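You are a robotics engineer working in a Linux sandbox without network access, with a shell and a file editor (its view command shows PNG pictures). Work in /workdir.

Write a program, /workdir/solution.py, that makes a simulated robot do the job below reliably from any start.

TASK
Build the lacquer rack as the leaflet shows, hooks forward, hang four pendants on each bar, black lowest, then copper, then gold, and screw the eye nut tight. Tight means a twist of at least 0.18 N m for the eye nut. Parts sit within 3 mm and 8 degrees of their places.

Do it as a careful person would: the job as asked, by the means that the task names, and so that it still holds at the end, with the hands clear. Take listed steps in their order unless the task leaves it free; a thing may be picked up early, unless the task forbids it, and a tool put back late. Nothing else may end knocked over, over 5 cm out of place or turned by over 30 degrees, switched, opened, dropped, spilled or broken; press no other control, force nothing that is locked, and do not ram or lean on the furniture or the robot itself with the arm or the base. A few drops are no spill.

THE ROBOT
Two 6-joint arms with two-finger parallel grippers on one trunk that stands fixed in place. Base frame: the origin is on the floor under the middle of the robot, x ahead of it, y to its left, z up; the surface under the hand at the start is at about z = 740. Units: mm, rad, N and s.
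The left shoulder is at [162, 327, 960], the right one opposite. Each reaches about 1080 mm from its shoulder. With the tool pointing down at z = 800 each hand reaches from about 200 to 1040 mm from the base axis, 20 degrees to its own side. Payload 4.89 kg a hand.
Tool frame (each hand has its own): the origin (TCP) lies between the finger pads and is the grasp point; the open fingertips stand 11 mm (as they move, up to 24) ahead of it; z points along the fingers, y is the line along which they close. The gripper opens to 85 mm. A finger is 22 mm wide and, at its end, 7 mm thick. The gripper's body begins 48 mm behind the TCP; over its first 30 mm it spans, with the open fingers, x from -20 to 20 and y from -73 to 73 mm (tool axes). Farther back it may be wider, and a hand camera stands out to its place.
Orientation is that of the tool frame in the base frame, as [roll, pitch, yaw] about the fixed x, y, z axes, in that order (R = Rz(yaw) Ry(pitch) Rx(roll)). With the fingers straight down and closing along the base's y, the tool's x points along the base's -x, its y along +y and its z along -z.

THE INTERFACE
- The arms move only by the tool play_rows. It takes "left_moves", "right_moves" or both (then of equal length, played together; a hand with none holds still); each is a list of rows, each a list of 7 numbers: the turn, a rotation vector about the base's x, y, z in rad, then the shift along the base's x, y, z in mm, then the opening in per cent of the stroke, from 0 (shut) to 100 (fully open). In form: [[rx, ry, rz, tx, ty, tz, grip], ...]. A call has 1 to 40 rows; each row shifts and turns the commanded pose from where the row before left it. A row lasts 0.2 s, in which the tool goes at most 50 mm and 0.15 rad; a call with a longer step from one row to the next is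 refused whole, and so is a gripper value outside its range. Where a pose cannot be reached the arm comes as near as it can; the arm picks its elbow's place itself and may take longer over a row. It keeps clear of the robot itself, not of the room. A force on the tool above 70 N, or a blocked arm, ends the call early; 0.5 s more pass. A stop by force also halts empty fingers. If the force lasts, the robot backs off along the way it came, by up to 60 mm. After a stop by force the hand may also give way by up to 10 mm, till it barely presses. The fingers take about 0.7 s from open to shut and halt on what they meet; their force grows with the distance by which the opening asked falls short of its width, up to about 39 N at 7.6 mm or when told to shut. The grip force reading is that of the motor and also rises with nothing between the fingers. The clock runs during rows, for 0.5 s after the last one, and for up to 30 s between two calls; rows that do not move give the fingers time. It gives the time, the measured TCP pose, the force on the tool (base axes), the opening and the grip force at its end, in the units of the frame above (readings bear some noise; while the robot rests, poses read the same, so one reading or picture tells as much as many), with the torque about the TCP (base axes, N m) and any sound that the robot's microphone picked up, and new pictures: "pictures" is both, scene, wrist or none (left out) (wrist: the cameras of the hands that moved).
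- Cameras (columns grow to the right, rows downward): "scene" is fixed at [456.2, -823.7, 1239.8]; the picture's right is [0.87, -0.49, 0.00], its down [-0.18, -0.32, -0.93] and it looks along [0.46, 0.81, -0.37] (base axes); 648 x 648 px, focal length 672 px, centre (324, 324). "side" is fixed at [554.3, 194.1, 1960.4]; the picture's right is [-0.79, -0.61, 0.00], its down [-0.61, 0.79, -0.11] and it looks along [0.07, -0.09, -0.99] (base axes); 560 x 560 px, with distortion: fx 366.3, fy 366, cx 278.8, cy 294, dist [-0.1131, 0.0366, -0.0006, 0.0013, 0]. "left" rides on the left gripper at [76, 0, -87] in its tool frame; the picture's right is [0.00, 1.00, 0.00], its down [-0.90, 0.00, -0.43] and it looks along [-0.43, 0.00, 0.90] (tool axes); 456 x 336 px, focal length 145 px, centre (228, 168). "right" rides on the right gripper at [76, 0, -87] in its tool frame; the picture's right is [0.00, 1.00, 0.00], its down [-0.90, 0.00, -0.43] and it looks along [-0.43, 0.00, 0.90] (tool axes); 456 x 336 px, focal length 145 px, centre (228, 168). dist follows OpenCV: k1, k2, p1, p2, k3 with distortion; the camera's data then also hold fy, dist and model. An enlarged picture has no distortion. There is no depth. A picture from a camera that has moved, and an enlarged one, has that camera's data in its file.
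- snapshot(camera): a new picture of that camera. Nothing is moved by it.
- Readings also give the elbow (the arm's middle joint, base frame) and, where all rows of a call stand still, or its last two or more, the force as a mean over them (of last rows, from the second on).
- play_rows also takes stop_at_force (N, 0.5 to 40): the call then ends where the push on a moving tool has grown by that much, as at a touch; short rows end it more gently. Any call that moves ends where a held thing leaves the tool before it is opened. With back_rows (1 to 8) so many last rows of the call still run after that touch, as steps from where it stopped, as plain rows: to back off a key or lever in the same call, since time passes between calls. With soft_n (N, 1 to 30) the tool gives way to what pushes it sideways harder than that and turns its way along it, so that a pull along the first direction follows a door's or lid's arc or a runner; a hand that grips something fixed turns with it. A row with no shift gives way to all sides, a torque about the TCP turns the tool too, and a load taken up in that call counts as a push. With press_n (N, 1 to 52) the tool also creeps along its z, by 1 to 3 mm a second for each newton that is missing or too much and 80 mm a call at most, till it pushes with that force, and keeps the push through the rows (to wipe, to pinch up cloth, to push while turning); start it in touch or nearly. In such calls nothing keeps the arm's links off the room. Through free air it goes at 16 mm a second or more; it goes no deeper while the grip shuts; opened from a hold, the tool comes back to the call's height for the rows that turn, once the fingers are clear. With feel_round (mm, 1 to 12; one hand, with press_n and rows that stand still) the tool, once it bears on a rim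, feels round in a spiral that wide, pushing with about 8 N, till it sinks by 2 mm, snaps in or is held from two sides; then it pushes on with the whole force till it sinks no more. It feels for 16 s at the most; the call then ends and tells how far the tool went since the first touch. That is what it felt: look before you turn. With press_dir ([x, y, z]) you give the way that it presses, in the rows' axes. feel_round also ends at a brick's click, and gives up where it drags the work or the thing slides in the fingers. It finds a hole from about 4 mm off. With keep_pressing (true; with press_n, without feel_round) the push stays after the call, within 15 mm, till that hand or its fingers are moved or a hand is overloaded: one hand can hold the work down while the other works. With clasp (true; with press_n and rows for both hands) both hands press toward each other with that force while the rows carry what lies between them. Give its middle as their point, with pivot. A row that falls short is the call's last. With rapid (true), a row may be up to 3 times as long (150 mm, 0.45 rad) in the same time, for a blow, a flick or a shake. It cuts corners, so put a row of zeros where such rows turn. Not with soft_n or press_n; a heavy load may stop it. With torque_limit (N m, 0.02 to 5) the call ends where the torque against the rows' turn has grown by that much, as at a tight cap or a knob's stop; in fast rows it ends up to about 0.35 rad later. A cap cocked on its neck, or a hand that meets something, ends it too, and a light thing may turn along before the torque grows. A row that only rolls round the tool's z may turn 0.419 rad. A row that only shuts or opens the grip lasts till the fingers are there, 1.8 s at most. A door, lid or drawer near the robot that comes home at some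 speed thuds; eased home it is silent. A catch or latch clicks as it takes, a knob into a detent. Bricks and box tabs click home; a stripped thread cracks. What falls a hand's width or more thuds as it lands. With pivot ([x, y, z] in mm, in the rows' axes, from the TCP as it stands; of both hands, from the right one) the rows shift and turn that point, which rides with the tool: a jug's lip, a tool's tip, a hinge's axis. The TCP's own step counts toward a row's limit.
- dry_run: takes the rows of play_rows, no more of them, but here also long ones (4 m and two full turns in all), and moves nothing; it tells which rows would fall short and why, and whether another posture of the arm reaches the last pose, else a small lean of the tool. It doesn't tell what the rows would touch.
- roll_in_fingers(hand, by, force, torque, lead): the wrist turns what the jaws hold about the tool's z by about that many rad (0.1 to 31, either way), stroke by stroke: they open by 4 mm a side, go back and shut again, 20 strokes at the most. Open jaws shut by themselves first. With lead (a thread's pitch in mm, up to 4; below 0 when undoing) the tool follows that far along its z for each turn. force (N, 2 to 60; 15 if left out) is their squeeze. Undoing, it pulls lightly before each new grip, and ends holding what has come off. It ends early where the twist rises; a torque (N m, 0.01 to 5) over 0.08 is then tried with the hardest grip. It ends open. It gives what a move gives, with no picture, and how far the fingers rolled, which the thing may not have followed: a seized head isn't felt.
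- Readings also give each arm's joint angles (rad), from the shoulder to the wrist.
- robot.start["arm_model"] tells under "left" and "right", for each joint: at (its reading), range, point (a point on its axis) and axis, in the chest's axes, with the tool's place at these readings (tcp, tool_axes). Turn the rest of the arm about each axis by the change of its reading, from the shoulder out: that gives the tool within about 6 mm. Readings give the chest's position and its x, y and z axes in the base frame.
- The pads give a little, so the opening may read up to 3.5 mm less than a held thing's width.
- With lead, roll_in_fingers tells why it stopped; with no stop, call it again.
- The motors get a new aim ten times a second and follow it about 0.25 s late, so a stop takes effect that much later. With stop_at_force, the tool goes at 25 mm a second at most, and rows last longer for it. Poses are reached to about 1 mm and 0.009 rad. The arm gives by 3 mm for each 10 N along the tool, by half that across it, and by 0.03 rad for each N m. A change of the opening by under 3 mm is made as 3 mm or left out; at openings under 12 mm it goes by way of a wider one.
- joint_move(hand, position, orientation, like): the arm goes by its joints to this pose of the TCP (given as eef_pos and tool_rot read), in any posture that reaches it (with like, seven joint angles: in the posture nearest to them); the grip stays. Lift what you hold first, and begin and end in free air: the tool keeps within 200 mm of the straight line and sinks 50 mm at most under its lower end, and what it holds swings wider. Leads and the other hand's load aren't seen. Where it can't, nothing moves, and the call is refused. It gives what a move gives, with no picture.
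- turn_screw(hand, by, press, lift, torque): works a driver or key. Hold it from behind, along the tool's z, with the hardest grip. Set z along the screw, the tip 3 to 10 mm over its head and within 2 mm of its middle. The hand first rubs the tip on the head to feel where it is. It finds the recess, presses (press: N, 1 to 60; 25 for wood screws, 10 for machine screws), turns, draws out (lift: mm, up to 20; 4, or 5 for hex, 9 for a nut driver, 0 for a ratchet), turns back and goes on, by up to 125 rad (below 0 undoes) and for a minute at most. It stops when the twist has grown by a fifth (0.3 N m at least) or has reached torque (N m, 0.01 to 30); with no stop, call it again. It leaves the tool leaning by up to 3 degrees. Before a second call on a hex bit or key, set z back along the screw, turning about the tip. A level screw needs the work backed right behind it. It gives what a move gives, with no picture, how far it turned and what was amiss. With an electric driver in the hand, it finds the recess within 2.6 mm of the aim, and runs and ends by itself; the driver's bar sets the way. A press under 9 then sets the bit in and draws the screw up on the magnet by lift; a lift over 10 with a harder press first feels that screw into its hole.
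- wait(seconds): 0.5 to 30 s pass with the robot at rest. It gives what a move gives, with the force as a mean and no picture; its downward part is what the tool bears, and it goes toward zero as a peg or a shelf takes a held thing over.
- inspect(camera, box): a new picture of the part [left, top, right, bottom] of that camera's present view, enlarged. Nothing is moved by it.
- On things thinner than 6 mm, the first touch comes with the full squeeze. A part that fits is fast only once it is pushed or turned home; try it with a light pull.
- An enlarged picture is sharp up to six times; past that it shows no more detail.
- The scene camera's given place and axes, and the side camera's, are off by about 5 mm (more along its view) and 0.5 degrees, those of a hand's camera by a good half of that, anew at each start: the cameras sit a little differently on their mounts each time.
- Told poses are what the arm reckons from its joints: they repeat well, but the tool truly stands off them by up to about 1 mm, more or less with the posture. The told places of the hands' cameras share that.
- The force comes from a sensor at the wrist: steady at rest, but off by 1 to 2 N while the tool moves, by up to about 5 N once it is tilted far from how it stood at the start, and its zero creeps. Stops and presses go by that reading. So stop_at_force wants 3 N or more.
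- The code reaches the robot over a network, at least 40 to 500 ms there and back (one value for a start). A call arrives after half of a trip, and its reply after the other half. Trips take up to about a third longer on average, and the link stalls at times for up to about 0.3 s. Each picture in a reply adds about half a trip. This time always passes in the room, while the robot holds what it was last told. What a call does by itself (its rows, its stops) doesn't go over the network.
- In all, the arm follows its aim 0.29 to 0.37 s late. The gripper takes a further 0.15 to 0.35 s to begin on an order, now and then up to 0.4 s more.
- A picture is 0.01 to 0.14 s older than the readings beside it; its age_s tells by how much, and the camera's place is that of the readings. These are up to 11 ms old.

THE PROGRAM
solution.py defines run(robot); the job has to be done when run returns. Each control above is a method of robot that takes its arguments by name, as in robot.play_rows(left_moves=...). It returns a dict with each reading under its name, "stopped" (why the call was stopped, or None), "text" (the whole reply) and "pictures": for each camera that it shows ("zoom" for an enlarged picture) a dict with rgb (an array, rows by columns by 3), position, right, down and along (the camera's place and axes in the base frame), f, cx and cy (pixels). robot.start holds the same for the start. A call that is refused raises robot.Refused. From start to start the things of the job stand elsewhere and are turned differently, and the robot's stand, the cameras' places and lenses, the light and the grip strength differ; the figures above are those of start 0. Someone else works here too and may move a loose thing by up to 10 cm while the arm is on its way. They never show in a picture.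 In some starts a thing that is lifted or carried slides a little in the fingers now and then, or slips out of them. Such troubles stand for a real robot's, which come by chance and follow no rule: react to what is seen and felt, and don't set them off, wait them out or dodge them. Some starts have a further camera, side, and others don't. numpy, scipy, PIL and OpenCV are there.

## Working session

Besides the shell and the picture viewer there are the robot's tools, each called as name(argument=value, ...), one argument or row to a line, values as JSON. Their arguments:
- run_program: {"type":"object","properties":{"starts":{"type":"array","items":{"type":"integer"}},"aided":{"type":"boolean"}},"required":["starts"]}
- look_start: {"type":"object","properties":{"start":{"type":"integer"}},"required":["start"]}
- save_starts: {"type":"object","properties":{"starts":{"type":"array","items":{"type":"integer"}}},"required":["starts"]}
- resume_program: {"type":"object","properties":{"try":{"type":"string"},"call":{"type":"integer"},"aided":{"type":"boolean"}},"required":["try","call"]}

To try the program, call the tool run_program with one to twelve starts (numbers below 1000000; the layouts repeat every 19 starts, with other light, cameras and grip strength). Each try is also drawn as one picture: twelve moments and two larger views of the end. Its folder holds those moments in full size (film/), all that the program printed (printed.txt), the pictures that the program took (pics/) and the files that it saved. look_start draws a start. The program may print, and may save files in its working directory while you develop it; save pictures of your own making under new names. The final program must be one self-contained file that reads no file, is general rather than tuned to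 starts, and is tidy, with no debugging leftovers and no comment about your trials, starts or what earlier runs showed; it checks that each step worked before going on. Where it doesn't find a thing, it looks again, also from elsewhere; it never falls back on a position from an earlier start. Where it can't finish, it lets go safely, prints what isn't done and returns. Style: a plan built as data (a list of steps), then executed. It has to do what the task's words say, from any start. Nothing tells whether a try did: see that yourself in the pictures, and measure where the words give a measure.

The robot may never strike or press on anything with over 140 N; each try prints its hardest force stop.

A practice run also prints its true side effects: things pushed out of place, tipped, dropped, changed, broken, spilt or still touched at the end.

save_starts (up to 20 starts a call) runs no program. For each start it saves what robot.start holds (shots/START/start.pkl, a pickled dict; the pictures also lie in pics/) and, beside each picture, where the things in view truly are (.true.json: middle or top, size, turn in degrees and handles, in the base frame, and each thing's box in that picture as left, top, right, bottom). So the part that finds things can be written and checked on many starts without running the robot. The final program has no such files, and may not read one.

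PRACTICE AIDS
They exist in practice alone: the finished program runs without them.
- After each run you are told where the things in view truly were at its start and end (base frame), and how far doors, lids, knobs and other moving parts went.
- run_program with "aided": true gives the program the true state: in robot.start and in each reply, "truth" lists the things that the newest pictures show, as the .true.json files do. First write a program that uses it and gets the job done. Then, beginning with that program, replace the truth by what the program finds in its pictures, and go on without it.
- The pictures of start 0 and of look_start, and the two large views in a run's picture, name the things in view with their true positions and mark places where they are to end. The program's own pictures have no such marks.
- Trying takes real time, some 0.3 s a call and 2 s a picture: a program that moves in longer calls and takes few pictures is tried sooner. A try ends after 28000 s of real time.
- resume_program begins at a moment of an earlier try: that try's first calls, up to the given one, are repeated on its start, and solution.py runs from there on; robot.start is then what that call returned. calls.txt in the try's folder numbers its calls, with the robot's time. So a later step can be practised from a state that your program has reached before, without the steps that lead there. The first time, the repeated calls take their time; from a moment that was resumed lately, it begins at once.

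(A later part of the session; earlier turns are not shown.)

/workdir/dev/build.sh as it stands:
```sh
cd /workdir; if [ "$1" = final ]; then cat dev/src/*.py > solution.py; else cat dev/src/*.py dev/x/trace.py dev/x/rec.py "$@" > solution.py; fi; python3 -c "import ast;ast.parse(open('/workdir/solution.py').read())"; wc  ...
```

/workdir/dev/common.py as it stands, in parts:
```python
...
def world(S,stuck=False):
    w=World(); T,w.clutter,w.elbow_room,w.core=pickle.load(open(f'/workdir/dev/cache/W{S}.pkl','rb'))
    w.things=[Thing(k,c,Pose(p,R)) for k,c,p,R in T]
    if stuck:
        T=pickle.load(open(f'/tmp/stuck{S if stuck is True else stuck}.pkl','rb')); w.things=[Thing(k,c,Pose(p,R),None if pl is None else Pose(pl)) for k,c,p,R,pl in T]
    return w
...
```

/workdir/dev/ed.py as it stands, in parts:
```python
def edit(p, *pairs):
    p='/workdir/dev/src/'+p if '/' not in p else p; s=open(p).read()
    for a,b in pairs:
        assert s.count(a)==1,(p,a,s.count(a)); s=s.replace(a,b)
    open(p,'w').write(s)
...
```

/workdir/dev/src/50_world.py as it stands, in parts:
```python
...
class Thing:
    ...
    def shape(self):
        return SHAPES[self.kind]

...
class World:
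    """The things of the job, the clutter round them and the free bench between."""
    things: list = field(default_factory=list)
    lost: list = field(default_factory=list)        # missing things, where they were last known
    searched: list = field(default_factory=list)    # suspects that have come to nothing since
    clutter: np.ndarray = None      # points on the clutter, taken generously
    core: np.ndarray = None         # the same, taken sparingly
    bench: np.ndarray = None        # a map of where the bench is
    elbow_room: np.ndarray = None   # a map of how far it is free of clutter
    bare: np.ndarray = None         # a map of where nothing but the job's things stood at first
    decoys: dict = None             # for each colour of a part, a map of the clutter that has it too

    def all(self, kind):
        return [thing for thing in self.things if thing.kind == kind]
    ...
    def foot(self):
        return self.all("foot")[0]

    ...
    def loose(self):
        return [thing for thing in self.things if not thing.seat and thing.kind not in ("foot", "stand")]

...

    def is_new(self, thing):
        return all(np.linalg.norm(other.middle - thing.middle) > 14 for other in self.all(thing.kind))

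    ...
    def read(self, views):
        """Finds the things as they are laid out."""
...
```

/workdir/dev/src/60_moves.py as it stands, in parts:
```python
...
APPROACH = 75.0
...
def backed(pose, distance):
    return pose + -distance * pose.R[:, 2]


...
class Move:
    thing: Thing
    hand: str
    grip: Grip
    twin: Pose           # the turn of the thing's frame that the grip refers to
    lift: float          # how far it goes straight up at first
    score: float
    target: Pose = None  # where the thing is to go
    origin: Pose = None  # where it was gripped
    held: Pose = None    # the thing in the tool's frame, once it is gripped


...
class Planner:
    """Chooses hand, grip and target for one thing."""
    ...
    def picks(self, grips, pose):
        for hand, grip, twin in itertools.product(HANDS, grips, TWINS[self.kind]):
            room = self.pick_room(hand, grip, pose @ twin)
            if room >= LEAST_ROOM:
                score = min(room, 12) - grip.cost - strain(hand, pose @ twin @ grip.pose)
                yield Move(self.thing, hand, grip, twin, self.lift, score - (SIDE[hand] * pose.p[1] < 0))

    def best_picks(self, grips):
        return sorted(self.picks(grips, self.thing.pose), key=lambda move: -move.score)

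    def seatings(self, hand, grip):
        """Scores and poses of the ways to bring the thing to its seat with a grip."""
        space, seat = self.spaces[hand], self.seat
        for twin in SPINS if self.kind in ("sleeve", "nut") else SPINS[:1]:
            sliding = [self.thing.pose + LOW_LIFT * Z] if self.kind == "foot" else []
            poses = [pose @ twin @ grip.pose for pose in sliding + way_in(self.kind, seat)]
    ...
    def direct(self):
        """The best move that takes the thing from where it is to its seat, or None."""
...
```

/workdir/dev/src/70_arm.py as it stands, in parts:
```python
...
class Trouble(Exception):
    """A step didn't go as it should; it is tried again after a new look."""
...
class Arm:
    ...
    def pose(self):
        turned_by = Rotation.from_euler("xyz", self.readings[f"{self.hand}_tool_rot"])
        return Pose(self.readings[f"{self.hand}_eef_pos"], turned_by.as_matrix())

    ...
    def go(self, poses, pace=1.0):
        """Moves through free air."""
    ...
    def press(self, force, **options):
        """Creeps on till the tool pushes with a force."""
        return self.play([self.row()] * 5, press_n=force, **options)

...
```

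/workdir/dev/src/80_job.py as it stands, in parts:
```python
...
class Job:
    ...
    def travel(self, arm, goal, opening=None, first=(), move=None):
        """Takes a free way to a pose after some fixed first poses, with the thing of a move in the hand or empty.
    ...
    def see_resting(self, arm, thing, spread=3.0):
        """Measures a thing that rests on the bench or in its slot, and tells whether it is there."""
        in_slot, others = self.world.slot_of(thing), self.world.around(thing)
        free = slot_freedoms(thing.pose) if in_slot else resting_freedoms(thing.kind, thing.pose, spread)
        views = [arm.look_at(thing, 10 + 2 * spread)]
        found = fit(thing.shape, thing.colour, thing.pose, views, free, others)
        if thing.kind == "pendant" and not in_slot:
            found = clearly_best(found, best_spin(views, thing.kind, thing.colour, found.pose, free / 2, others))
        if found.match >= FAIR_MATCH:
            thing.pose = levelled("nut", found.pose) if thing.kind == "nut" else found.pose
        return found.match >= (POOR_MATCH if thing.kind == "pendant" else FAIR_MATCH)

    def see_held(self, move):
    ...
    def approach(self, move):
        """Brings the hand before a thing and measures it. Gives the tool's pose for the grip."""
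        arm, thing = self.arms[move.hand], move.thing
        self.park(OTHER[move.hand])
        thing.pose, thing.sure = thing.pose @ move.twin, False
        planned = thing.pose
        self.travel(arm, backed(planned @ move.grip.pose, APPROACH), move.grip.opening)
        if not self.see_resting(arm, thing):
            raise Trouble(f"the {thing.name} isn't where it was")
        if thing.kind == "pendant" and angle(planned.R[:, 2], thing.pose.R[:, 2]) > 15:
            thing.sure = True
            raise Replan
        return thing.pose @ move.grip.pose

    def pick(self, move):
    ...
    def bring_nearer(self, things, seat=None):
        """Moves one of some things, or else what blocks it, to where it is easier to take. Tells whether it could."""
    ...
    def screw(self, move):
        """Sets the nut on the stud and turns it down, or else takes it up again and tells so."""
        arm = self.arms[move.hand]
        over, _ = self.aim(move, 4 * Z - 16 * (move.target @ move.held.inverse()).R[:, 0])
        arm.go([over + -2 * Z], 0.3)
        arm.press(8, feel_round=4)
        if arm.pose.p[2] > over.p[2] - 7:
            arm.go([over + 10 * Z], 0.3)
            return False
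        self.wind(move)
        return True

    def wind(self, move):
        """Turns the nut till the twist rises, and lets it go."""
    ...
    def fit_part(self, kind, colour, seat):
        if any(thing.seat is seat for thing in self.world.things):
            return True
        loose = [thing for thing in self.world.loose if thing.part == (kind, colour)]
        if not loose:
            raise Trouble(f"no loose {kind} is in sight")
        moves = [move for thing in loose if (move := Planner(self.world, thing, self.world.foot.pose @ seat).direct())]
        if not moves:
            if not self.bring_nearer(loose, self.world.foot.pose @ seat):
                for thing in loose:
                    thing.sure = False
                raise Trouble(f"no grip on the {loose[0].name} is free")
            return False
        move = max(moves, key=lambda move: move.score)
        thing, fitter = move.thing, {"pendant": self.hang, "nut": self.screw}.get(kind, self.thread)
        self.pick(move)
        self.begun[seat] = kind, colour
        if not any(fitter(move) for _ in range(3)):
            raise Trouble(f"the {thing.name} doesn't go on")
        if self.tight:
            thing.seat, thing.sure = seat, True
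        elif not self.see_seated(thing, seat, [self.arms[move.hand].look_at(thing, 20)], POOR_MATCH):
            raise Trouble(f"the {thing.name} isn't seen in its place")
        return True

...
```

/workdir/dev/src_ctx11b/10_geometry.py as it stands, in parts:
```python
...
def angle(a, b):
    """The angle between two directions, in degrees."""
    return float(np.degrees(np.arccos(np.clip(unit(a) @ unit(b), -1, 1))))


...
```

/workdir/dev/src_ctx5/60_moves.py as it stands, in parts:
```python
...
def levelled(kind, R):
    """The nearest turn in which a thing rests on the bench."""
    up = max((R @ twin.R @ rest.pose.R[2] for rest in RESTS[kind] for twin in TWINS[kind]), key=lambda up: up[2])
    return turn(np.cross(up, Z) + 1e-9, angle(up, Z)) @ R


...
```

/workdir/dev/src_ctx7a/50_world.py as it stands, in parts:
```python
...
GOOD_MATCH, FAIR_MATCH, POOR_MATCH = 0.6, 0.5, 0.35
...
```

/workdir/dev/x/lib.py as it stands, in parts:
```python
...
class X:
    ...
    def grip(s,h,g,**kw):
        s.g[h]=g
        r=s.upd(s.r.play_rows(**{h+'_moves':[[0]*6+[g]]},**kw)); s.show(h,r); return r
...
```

```bash
cd /workdir; sed -n 297,312p runs/029_start43/trace.txt | cut -c1-220; for r in runs/027_* runs/029_*; do echo -n "$(basename $r): "; grep " roll " $r/trace.txt | sed -e "s/.*} (\([^)]*\)).*gap [0-9.]*/\1/" | awk -F, '{printf "%s | ", $3}' | sed 's/the twist at the wrist rose to the torque asked for/TW/g'; echo; done
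```

```text
[378 954s] PICK nut (770,-60,740) right w26 lean0>-162 s13 -> (523,26,966) up (0.00,0.00,1.00)
[380 959s]   fit see_resting nut m0.87 e0.00 n237 d (0.5,-0.1,0.0) (0.0,0.0,0.8) at (770.6,-59.9,740.0) -104.2
[381 964s]    play r 8 {'stop_': 10} (770.3,-60.4,768.5) F (0.4,0.6,0.4) gap 44.4 
[382 966s]    play r 1 {} (770.3,-60.5,768.6) F (0.5,0.7,0.7) gap 26.1 
[384 970s]   fit see_held nut m0.68 e0.00 n234 d (-0.4,0.0,0.2) (-0.0,-1.3,3.2) at (537.3,26.0,986.3) -87.3
[384 970s]   fit see_held nut m0.68 e0.00 n231 d (-0.7,0.0,0.8) (-0.0,-2.0,3.7) at (537.0,26.0,986.9) -86.7
[385 970s]   fit see_post post m0.86 e0.00 n29 d (0.0,-0.2,-0.4) (0.0,0.0,0.0) at (522.6,26.2,739.6) 179.3
[387 990s]    play r 5 {'press': 8, 'feel_': 4} (532.4,25.9,1000.4) F (-5.3,10.5,7.5) gap 25.2 
[388 1057s]    roll r 0 {'by': 31, 'lead': 1, 'torqu': 0.28, 'force': 20} (545.0,22.9,1001.2) F (0.2,0.7,-0.1) gap 57.9 
[389 1122s]    roll r 0 {'by': 31, 'lead': 1, 'torqu': 0.28, 'force': 20} (545.3,23.8,1000.0) F (-0.1,0.4,-0.3) gap 38.7 
[390 1172s]    roll r 0 {'by': 31, 'lead': 1, 'torqu': 0.28, 'force': 20} (544.9,23.3,999.0) F (-0.3,0.7,-0.7) gap 39.3 the twist at the wrist rose to the torque asked for
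[391 1173s]    play r 1 {} (544.9,23.3,999.0) F (0.2,0.9,-0.6) gap 44.4 
[393 1175s] best_spin m0.23/0.24 n203 at (523.0,25.8,971.7) up(0.00,0.00,1.00)
[393 1175s] TROUBLE the nut isn't seen in its place
[395 1181s]    play l 2 {} (479.8,385.0,1074.9) F (0.4,0.1,-0.7) gap 85.2 
[398 1184s]    play l 7 {} (490.0,134.0,1074.4) F (-0.3,0.3,-0.5) gap 85.2 
027_start19: 997.6  | 996.0  | 995.3 TW | 
027_start33: 998.1  | 995.5  | 994.4 TW | 
027_start39: 997.1  | 995.2  | 995.2 TW | 
027_start40: 
027_start41: 998.8  | 996.9  | 996.6 TW | 
027_start42: 999.0  | 997.4  | 997.6 TW | 
027_start44: 998.2  | 996.3  | 995.9 TW | 
027_start45: 996.1  | 992.5  | 992.9 TW | 
027_start46: 996.4  | 994.7  | 994.7 TW | 
027_start47: 998.8  | 997.9  | 998.2 TW | 
027_start50: 996.8  | 994.7  | 994.3 TW | 
027_start70: 998.7  | 995.9  | 995.9 TW | 
029_start106: 
029_start38: 998.1  | 996.7  | 996.3 TW | 
029_start43: 1001.2  | 1000.0  | 999.0 TW | 996.0 TW | 
029_start48: 997.2  | 995.6  | 995.1 TW | 
029_start52: 996.9  | 993.9  | 993.9 TW | 
029_start53: 997.6  | 995.4  | 995.4 TW | 
029_start54: 997.5  | 995.7  | 996.6 TW | 
029_start55: 997.8  | 994.9  | 994.3 TW | 
029_start56: 997.8  | 995.6  | 994.9 TW | 
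029_start58: 997.7  | 995.4  | 995.2 TW | 
029_start59: 996.7  | 995.6  | 994.7 TW | 
029_start60: 997.6  | 995.2  | 994.8 TW | 
```

```bash
cd /workdir; for r in runs/027_* runs/029_*; do n=$(grep -n "see_held nut" $r/trace.txt | tail -1 | cut -d: -f1); [ -z "$n" ] && continue; echo "$(basename $r): $(tail -n +$((n+1)) $r/trace.txt | head -3 | sed -e 's/ *fit see_post post//; s/ n[0-9]* d.*at / /; s/play [lr] [0-9]* {[^}]*}//; s/roll [lr] 0 {[^}]*}//; s/gap [0-9.]*//' | tr -s ' \n' ' ' | cut -c1-200)"; done; sed -n 385,392p runs/029_start43/calls.txt | cut -c1-420; cat dev/src/70_arm.py | sed -n 1,111p
```

```text
029_start38: [405 930s] m0.83 e0.00 (619.6,-21.8,738.6) 174.5 [407 939s] (620.4,-22.2,1000.2) F (-1.6,-1.3,1.0) stopped in row 5 (right hand): it sank and bears again, or is held from two sides; the com [408 1006s
029_start43: [385 970s] m0.86 e0.00 (522.6,26.2,739.6) 179.3 [387 990s] (532.4,25.9,1000.4) F (-5.3,10.5,7.5) [388 1057s] (545.0,22.9,1001.2) F (0.2,0.7,-0.1) 
029_start48: [460 1140s] m0.93 e0.00 (573.0,-120.0,739.3) 179.2 [462 1150s] (574.9,-120.4,1000.2) F (-1.4,-1.3,1.2) stopped in row 5 (right hand): it sank and bears again, or is held from two sides; the com [463 1
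029_start52: [341 780s] m0.96 e0.00 (618.0,-23.4,739.4) -163.4 [343 788s] (618.5,-23.4,1000.2) F (-4.4,1.8,0.8) stopped in row 5 (left hand): it sank and bears again, or is held from two sides; the comm [344 856s]
029_start53: [329 710s] m0.85 e0.00 (527.7,-69.4,738.7) 178.1 [331 717s] (527.9,-69.4,1000.3) F (0.5,-1.6,0.8) stopped in row 5 (left hand): it sank and bears again, or is held from two sides; the comm [332 783s] 
029_start54: [378 1018s] m0.97 e0.00 (501.0,-23.2,740.2) 174.4 [380 1027s] (502.0,-23.4,1001.3) F (-1.3,-1.1,1.2) stopped in row 5 (right hand): it sank and bears again, or is held from two sides; the com [381 109
029_start55: [438 955s] m0.83 e0.00 (575.4,76.2,739.1) -176.3 [440 961s] (576.0,76.0,1000.1) F (1.1,0.6,0.9) stopped in row 5 (right hand): it sank and bears again, or is held from two sides; the com [441 1025s] (
029_start56: [301 646s] m0.90 e0.00 (519.1,31.0,739.6) -173.9 [303 654s] (519.5,30.6,1000.7) F (-3.2,-0.4,1.8) stopped in row 5 (right hand): it sank and bears again, or is held from two sides; the com [304 720s] 
029_start58: [355 990s] m0.90 e0.00 (570.6,-120.0,738.1) -176.9 [357 1001s] (570.4,-120.3,1000.0) F (1.3,0.6,0.6) stopped in row 5 (right hand): it sank and bears again, or is held from two sides; the com [358 106
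029_start59: [412 1125s] m0.84 e0.00 (494.8,-116.4,739.5) -149.8 [414 1136s] (496.1,-115.5,1000.2) F (-4.0,-2.2,1.0) stopped in row 5 (right hand): it sank and bears again, or is held from two sides; the com [415 
029_start60: [320 866s] m0.82 e0.00 (507.8,-120.5,739.3) -16.2 [322 876s] (507.8,-120.5,1001.0) F (-1.3,-2.4,1.0) stopped in row 5 (right hand): it sank and bears again, or is held from two sides; the com [323 944
385 970.5 s inspect
386 972.2 s play_rows
387 990.1 s play_rows
388 1056.6 s roll_in_fingers
389 1121.9 s roll_in_fingers
390 1171.6 s roll_in_fingers
391 1173.1 s play_rows
392 1174.6 s play_rows


# ---------------------------------------------------------------- the arms in motion

STROKE = 85.0
FINE_PIXEL, COARSE_PIXEL = 0.3, 0.42   # mm; the shapes aren't known any better, least of all a pendant's toothed rim


class Trouble(Exception):
    """A step didn't go as it should; it is tried again after a new look."""


class Replan(Exception):
    """A thing lies otherwise than was thought; the step is planned anew."""


class Arm:
    """One arm with its gripper and camera."""

    def __init__(self, robot, hand, readings):
        self.robot, self.hand, self.readings = robot, hand, readings
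        self.lens = robot.start["pictures"][hand]
        self.opening, self.mount, self.calibration, self.bench = STROKE, NOMINAL_MOUNT, 0.0, None

    @property
    def pose(self):
        turned_by = Rotation.from_euler("xyz", self.readings[f"{self.hand}_tool_rot"])
        return Pose(self.readings[f"{self.hand}_eef_pos"], turned_by.as_matrix())

    @property
    def gap(self):
        return self.readings[f"{self.hand}_finger_gap"]

    def call(self, control, **arguments):
        """Runs a control of the robot and tells why it stopped, if it did."""
        try:
            reply = getattr(self.robot, control)(**arguments)
        except self.robot.Refused as refusal:
            raise Trouble(f"{control} was refused: {refusal}") from None
        self.readings.update(reply)
        if any(words in (reply["stopped"] or "") for words in ("left the tool", "blocked")):
            raise Trouble(reply["stopped"])
        return reply["stopped"]

    def row(self, step=np.zeros(6)):
        return [*map(float, step[3:]), *map(float, step[:3]), min(100.0, 100 * self.opening / STROKE)]

    def rows(self, poses, pace=1.0, pause=True):
        """Rows that lead through poses on straight stretches."""
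        rows, here = [], self.pose
        for pose in poses:
            a, b = chart(self.hand, here), chart(self.hand, pose)
            for place in np.linspace(a, b, int(rows_between(a, b) / pace) + 2)[1:]:
                rows.append(self.row(here.step_to(unchart(place))))
                here = unchart(place)
            rows += [self.row()] * pause
        return rows

    def play(self, rows, **options):
        for first in range(0, len(rows), 40):
            if stopped := self.call("play_rows", **{f"{self.hand}_moves": rows[first:first + 40]}, **options):
                return stopped
        return None

    def go(self, poses, pace=1.0):
        """Moves through free air."""
        for way in poses, poses[-1:]:
            if stopped := self.play(self.rows(way, pace)):
                raise Trouble(f"the {self.hand} hand didn't get there: {stopped}")
            if np.linalg.norm(self.pose.p - poses[-1].p) < 8:
                return
        raise Trouble(f"the {self.hand} hand doesn't reach that far")

    def feel(self, poses, force, pace=0.25):
        """Moves gently, up to a touch."""
        return self.play(self.rows(poses, pace, pause=False), stop_at_force=force)

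    def press(self, force, **options):
        """Creeps on till the tool pushes with a force."""
        return self.play([self.row()] * 5, press_n=force, **options)

    def set_opening(self, opening):
        self.opening = opening
        self.play([self.row()])

    def enlarge(self, box_):
        return self.robot.inspect(camera=self.hand, box=[int(round(edge)) for edge in box_])["pictures"]["zoom"]

    def view(self, box_):
        return View(self.enlarge(box_), self.pose @ self.mount, self.pose, self.gap, self.bench)

    def look(self, points, margin=12.0, pixel=FINE_PIXEL):
        """A view that is enlarged round some points."""
        local = (self.pose @ self.mount).inverse() @ points
        depth = np.maximum(local[:, 2:], 20)
        pixels = np.vstack([(local[:, :2] + side * margin) / depth for side in (-1, 1)])
        pixels = np.clip(pixels * self.lens["f"] + (self.lens["cx"], self.lens["cy"]), 0, PICTURE_SIZE)
        finest = min(6.0, np.median(depth) / pixel / self.lens["f"])
        size = PICTURE_SIZE * min(1.0, max(1 / finest, *(np.ptp(pixels, axis=0) / PICTURE_SIZE)))
        corner = np.clip((pixels.min(0) + pixels.max(0) - size) / 2, 0, PICTURE_SIZE - size)
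        return self.view([*corner, *(corner + size)])

    def look_at(self, thing, margin):
        pixel = COARSE_PIXEL if thing.kind == "pendant" else FINE_PIXEL
        return self.look(thing.pose @ thing.shape.corners, margin, pixel)

    def calibrate(self):
        """Finds the camera's place on the hand; the fingers must be open."""
        mount, quality = calibrate_mount(self.enlarge((114, 140, 342, 308)))
        if quality > self.calibration:
            self.mount, self.calibration = mount, quality
```

```bash
cd /workdir; ls dev/x dev; cat dev/x/rec.py; cat dev/x/trace.py | head -80; ls -la runs/029_start43/rec.pkl; df -h /workdir | tail -1
```

```text
dev:
S.pkl
build.sh
cache
cache_old
calfit.py
call.py
common.py
dry.py
ed.py
faults.py
mkworld.py
mock.py
mockall.sh
montage.py
ov.py
pic.py
recs.py
rect.py
src
src_ctx10a
src_ctx11a
src_ctx11b
src_ctx4
src_ctx5
src_ctx7a
src_ctx8a
src_ctx9a
t_search.py
t_world.py
tf.sh
tp.sh
tr.sh
v
vc.py
vlog.py
x

dev/x:
e1.py
e2.py
e3.py
e4.py
e5.py
e6.py
e7.py
e8.py
fault.py
lib.py
lib2.py
rec.py
survey_only.py
trace.py
upset.py


# ---- dev harness: records every call and reply
import pickle as _pickle, time as _time, traceback as _tb, zlib as _zlib
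def _pack(r):
    r = dict(r)
    if r.get('pictures'):
        r['pictures'] = {k: dict(p, rgb=cv2.imencode('.png', p['rgb'])[1].tobytes()) for k, p in r['pictures'].items()}
    return r
class _Rec:
    def __init__(s, robot):
        s._r = robot; s.start = robot.start; s.Refused = robot.Refused
        s._f = open('rec.pkl', 'wb'); _pickle.dump(('start', {}, _pack(robot.start)), s._f); s.n = 0
    def __getattr__(s, name):
        def call(**kw):
            try:
                r = getattr(s._r, name)(**kw)
            except s.Refused as e:
                _pickle.dump((name, kw, str(e)), s._f); s._f.flush(); raise
            s.n += 1
            _pickle.dump((name, kw, _pack(r)), s._f); s._f.flush()
            return r
        return call
_run = run
def run(robot):
    t = _time.time(); r = _Rec(robot)
    try: _run(r)
    except _Abort as e: print('ABORT', e)
    finally: print(f'[{r.n} calls, wall {_time.time()-t:.0f} s, cpu {_time.process_time():.0f} s, {__import__("resource").getrusage(0).ru_maxrss // 1024} MB]')


# ---- dev harness: logs fits and moves to trace.txt
_T = open('trace.txt', 'w'); _S = dict(job=None, troubles=0, quiet=False)
def _log(*a):
    j = _S['job']; arm = j.arms['left']
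    print(f"[{arm.robot.n} {arm.readings['time']:.0f}s]", *a, file=_T, flush=True)
def _f(v, d=1): return '(' + ','.join(f'{x:.{d}f}' for x in v) + ')'
_init = Job.__init__
def _new_init(self, robot): _init(self, robot); _S['job'] = self
Job.__init__ = _new_init
_fit = fit
def fit(shape, colour, pose, views, free, others=(), **kw):
    r = _fit(shape, colour, pose, views, free, others, **kw)
    if not _S['quiet']:
        import sys
        kind = [k for k, s in SHAPES.items() if s is shape]; d = pose.step_to(r.pose)
        who = sys._getframe(1).f_code.co_name; who = sys._getframe(2).f_code.co_name if who == 'refit' else who
        _log('  fit', who, kind[0] if kind else '?', f'm{r.match:.2f} e{r.extra:.2f} n{r.count}', 'd', _f(d[:3]), _f(np.degrees(d[3:])), 'at', _f(r.pose.p), f'{heading(r.pose.R[:, 0]):.1f}')
    return r
def _hush(owner, name, tell):
    old = getattr(owner, name) if owner else globals()[name]
    def new(*a, **k):
        was, _S['quiet'] = _S['quiet'], True
        try: r = old(*a, **k)
        finally: _S['quiet'] = was
        if not was: _log(name, tell(r, *a))
        return r
    setattr(owner, name, new) if owner else globals().update({name: new})
def _tell(t): return f"{t.name[:6]}{_f(t.middle, 0)}up{_f(t.pose.R[2], 2)}"
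def _fitted(r): return f"m{r.match:.2f}/{r.worst:.2f} n{r.count} at {_f(r.pose.p)} up{_f(r.pose.R[2], 2)}"
_hush(World, 'read', lambda r, w, *a: (' '.join(t.name[:6] + _f(t.pose.p[:2], 0) for t in w.things if t.kind not in ('pendant', 'stand')), w.lacking()))
_hush(World, 'review', lambda r, w, *a: w.lacking())
_hush(World, 'follow_foot', lambda r, w, *a: _f(w.foot.pose.p))
_hush(World, 'suspects', lambda r, w, *a: ' '.join(map(_tell, r)))
_hush(None, 'search_fallen', lambda r, *a: ' | '.join(map(_fitted, r[:2])))
_hush(None, 'best_spin', lambda r, *a: _fitted(r))
def _dump(owner, name):
    old = getattr(owner, name)
    def new(w, views, *a):
        import pickle
        P = lambda p: p and (p.p, p.R); T = lambda t: (t.kind, t.colour, P(t.pose), P(t.seat), t.sure)
        pickle.dump((list(map(T, w.things)), list(map(T, w.lost)), np.packbits(w.bench), {c: np.packbits(d) for c, d in w.decoys.items()}, w.clutter.astype('f4'), w.elbow_room.astype('f4'),
                     [T(x) if isinstance(x, Thing) else x for x in a]), open(f"{name}{_S['job'].arms['left'].robot.n}.pkl", 'wb'))
        return old(w, views, *a)
    setattr(owner, name, new)
_dump(World, 'identify'); _dump(World, 'suspects'); _dump(World, 'map_clutter') if 0 else None
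_examine = Job.examine
def _new_examine(self, suspect):
    _log('EXAMINE', _tell(suspect)); r = _examine(self, suspect); _log('  ->', _tell(self.world.things[-1]) if r else 'nothing'); return r
Job.examine = _new_examine
_carry_out = carry_out
def carry_out(job, plan):
    import traceback
    def guard(action):
        def guarded(*a):
            try: return action(*a)
            except Trouble: raise
            except Replan: _log('REPLAN'); raise
            except Exception:
                _log('CRASH', traceback.format_exc()); Trouble('crash'); raise
        return guarded
    for step in plan: step.action = guard(step.action)
    return _carry_out(job, plan)
_pick = Job.approach
def _new_pick(self, move):
    t = move.thing; at = t.pose @ move.twin @ move.grip.pose
    _log('PICK', t.name, _f(t.pose.p, 0), move.hand, f'w{move.grip.width} lean{angle(at.R[:, 2], -Z):.0f}>{heading(at.R[:, 2]):.0f} s{move.score:.0f}', '->', _f(move.target.p, 0), 'up', _f(move.target.R[2], 2))
    return _pick(self, move)
Job.approach = _new_pick
_call = Arm.call
def _new_call(self, control, **kw):
    stopped = _call(self, control, **kw); r = self.readings; h = self.hand
    rows = kw.get(h + '_moves', ())
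    if stopped or len(kw) > 1 or len(rows) == 1:
        _log('  ', control[:4], h[0], len(rows), {k[:5]: v for k, v in kw.items() if 'moves' not in k and k != 'hand'}, _f(r[h + '_eef_pos']), 'F', _f(r[h + '_contact_force']), 'gap', self.gap, (stopped or '')[:90])
    return stopped
Arm.call = _new_call
class _Abort(BaseException): pass
def _new_trouble(self, *a):
-rw-r--r-- 1 agent agent 39457494 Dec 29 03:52 runs/029_start43/rec.pkl
/dev/vda        252G  5.0G   77G   7% /
```

```bash
cd /workdir; cp -r dev/src dev/src_ctx12a; python3 - <<'E'
exec(open('/workdir/dev/ed.py').read())
edit('80_job.py',
('''        if found.match >= FAIR_MATCH:
            thing.pose = levelled("nut", found.pose) if thing.kind == "nut" else found.pose
        return found.match >= (POOR_MATCH if thing.kind == "pendant" else FAIR_MATCH)
''','''        # Before a background of its own colour a thing matches poorly; that will do where the place is borne out.
        borne_out = np.abs(found.pose @ thing.shape.corners - thing.pose @ thing.shape.corners).max() < 3
        if found.match >= FAIR_MATCH:
            thing.pose = levelled("nut", found.pose) if thing.kind == "nut" else found.pose
        return found.match >= (POOR_MATCH if borne_out or thing.kind == "pendant" else FAIR_MATCH)
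'''),
('''        planned = thing.pose
        self.travel(arm, backed(planned @ move.grip.pose, APPROACH), move.grip.opening)
''','''        planned = thing.pose
        self.world.tried.append(planned @ move.grip.pose)
        self.travel(arm, backed(planned @ move.grip.pose, APPROACH), move.grip.opening)
'''),
('''            thing.sure = True
            raise Replan
''','''            thing.sure = True
            self.world.tried.pop()
            raise Replan
'''),
('''        arm.press(8, feel_round=4)
        if arm.pose.p[2] > over.p[2] - 7:
            arm.go([over + 10 * Z], 0.3)
            return False
        self.wind(move)
        return True
''','''        for feeling in {}, dict(feel_round=4):
            arm.press(8, **feeling)
            if arm.pose.p[2] < over.p[2] - 7:
                self.wind(move)
                return True
        arm.go([over + 10 * Z], 0.3)
        return False
'''),
('''        moves = [move for thing in loose if (move := Planner(self.world, thing, self.world.foot.pose @ seat).direct())]
        if not moves:
            if not self.bring_nearer(loose, self.world.foot.pose @ seat):
                for thing in loose:
                    thing.sure = False
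                raise Trouble(f"no grip on the {loose[0].name} is free")
            return False
        move = max(moves, key=lambda move: move.score)
''','''        target = self.world.foot.pose @ seat
        moves = [move for thing in loose if (move := Planner(self.world, thing, target).direct())]
        move = max(moves, key=lambda move: move.score, default=None)
        if (move is None or move.tries > 2) and self.bring_nearer(loose, target):
            return False
        if move is None:
            for thing in loose:
                thing.sure = False
            raise Trouble(f"no grip on the {loose[0].name} is free")
'''))
edit('60_moves.py',
('''    score: float
    target: Pose = None  # where''','''    score: float
    tries: int = 0       # how often a hand has gone for the thing in much this way before
    target: Pose = None  # where'''),
('''    def best_picks(self, grips):
        return sorted(self.picks(grips, self.thing.pose), key=lambda move: -move.score)
''','''    def best_picks(self, grips):
        """The picks of the thing where it is, the best first. One that has been tried in vain counts for less."""
        moves = list(self.picks(grips, self.thing.pose))
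        for move in moves:
            move.tries = self.world.tries(self.thing.pose @ move.twin @ move.grip.pose)
            move.score -= 5 * move.tries
        return sorted(moves, key=lambda move: -move.score)
'''))
edit('50_world.py',
('''    clutter: np.ndarray = None      # points''','''    tried: list = field(default_factory=list)       # the tool's poses for the grips so far
    clutter: np.ndarray = None      # points'''),
('''    def is_new(self, thing):
''','''    def tries(self, at):
        """How many grips so far were to have the tool in about this pose."""
        return sum(np.linalg.norm(pose.p - at.p) < 20 and angle(pose.R[:, 2], at.R[:, 2]) < 25
                   and abs(pose.R[:, 1] @ at.R[:, 1]) > 0.85 for pose in self.tried)

    def is_new(self, thing):
'''))
E
grep -n "def resting_freedoms" -A16 dev/src/4*.py; grep -n "Move(" dev/src/*.py dev/*.py dev/x/*.py
```

```text
dev/src/45_survey.py:124:def resting_freedoms(kind, pose, spread, tilted=False):
dev/src/45_survey.py-125-    """The ways in which a thing that rests may be off by about `spread` mm."""
dev/src/45_survey.py-126-    swing = np.degrees(spread / np.linalg.norm(SHAPES[kind].corners @ pose.R[:2].T, axis=1).max())
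dev/src/45_survey.py-127-    free = [freedoms(x=spread, y=spread)]
dev/src/45_survey.py-128-    if kind != "sleeve" or abs(pose.R[2, 2]) < 0.9:
dev/src/45_survey.py-129-        free.append(freedoms(rz=swing))
dev/src/45_survey.py-130-    if kind == "nut" and pose.R[2, 2] < 0.9:
dev/src/45_survey.py-131-        free.append(freedoms(pose.R, rz=10))
dev/src/45_survey.py-132-    if tilted:
dev/src/45_survey.py-133-        free += [freedoms(z=spread), freedoms(pose.R, rx=swing, ry=2 * spread, rz=swing)]
dev/src/45_survey.py-134-    return np.vstack(free)
dev/src/45_survey.py-135-
dev/src/45_survey.py-136-
dev/src/45_survey.py-137-def slot_freedoms(pose):
dev/src/45_survey.py-138-    return freedoms(pose.R, x=1.5, y=2, z=0.5, rx=3, ry=2)
dev/src/45_survey.py-139-
dev/src/45_survey.py-140-
dev/src/60_moves.py:184:                yield Move(self.thing, hand, grip, twin, self.lift, score - (SIDE[hand] * pose.p[1] < 0))
```

```bash
cd /workdir; export OMP_NUM_THREADS=1 OPENBLAS_NUM_THREADS=1; bash dev/build.sh; cat dev/src/*.py | awk 'length>120' | wc -l; python3 dev/mock.py 11 3
```

```text
2321 solution.py
0
11: foot yaw -176 site [570. -21.]The rack is built.
   [214 calls, sim 913 s, cpu 21 s]
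3: foot yaw -16 site [ 511. -120.]The rack is built.
   [206 calls, sim 949 s, cpu 28 s]
```

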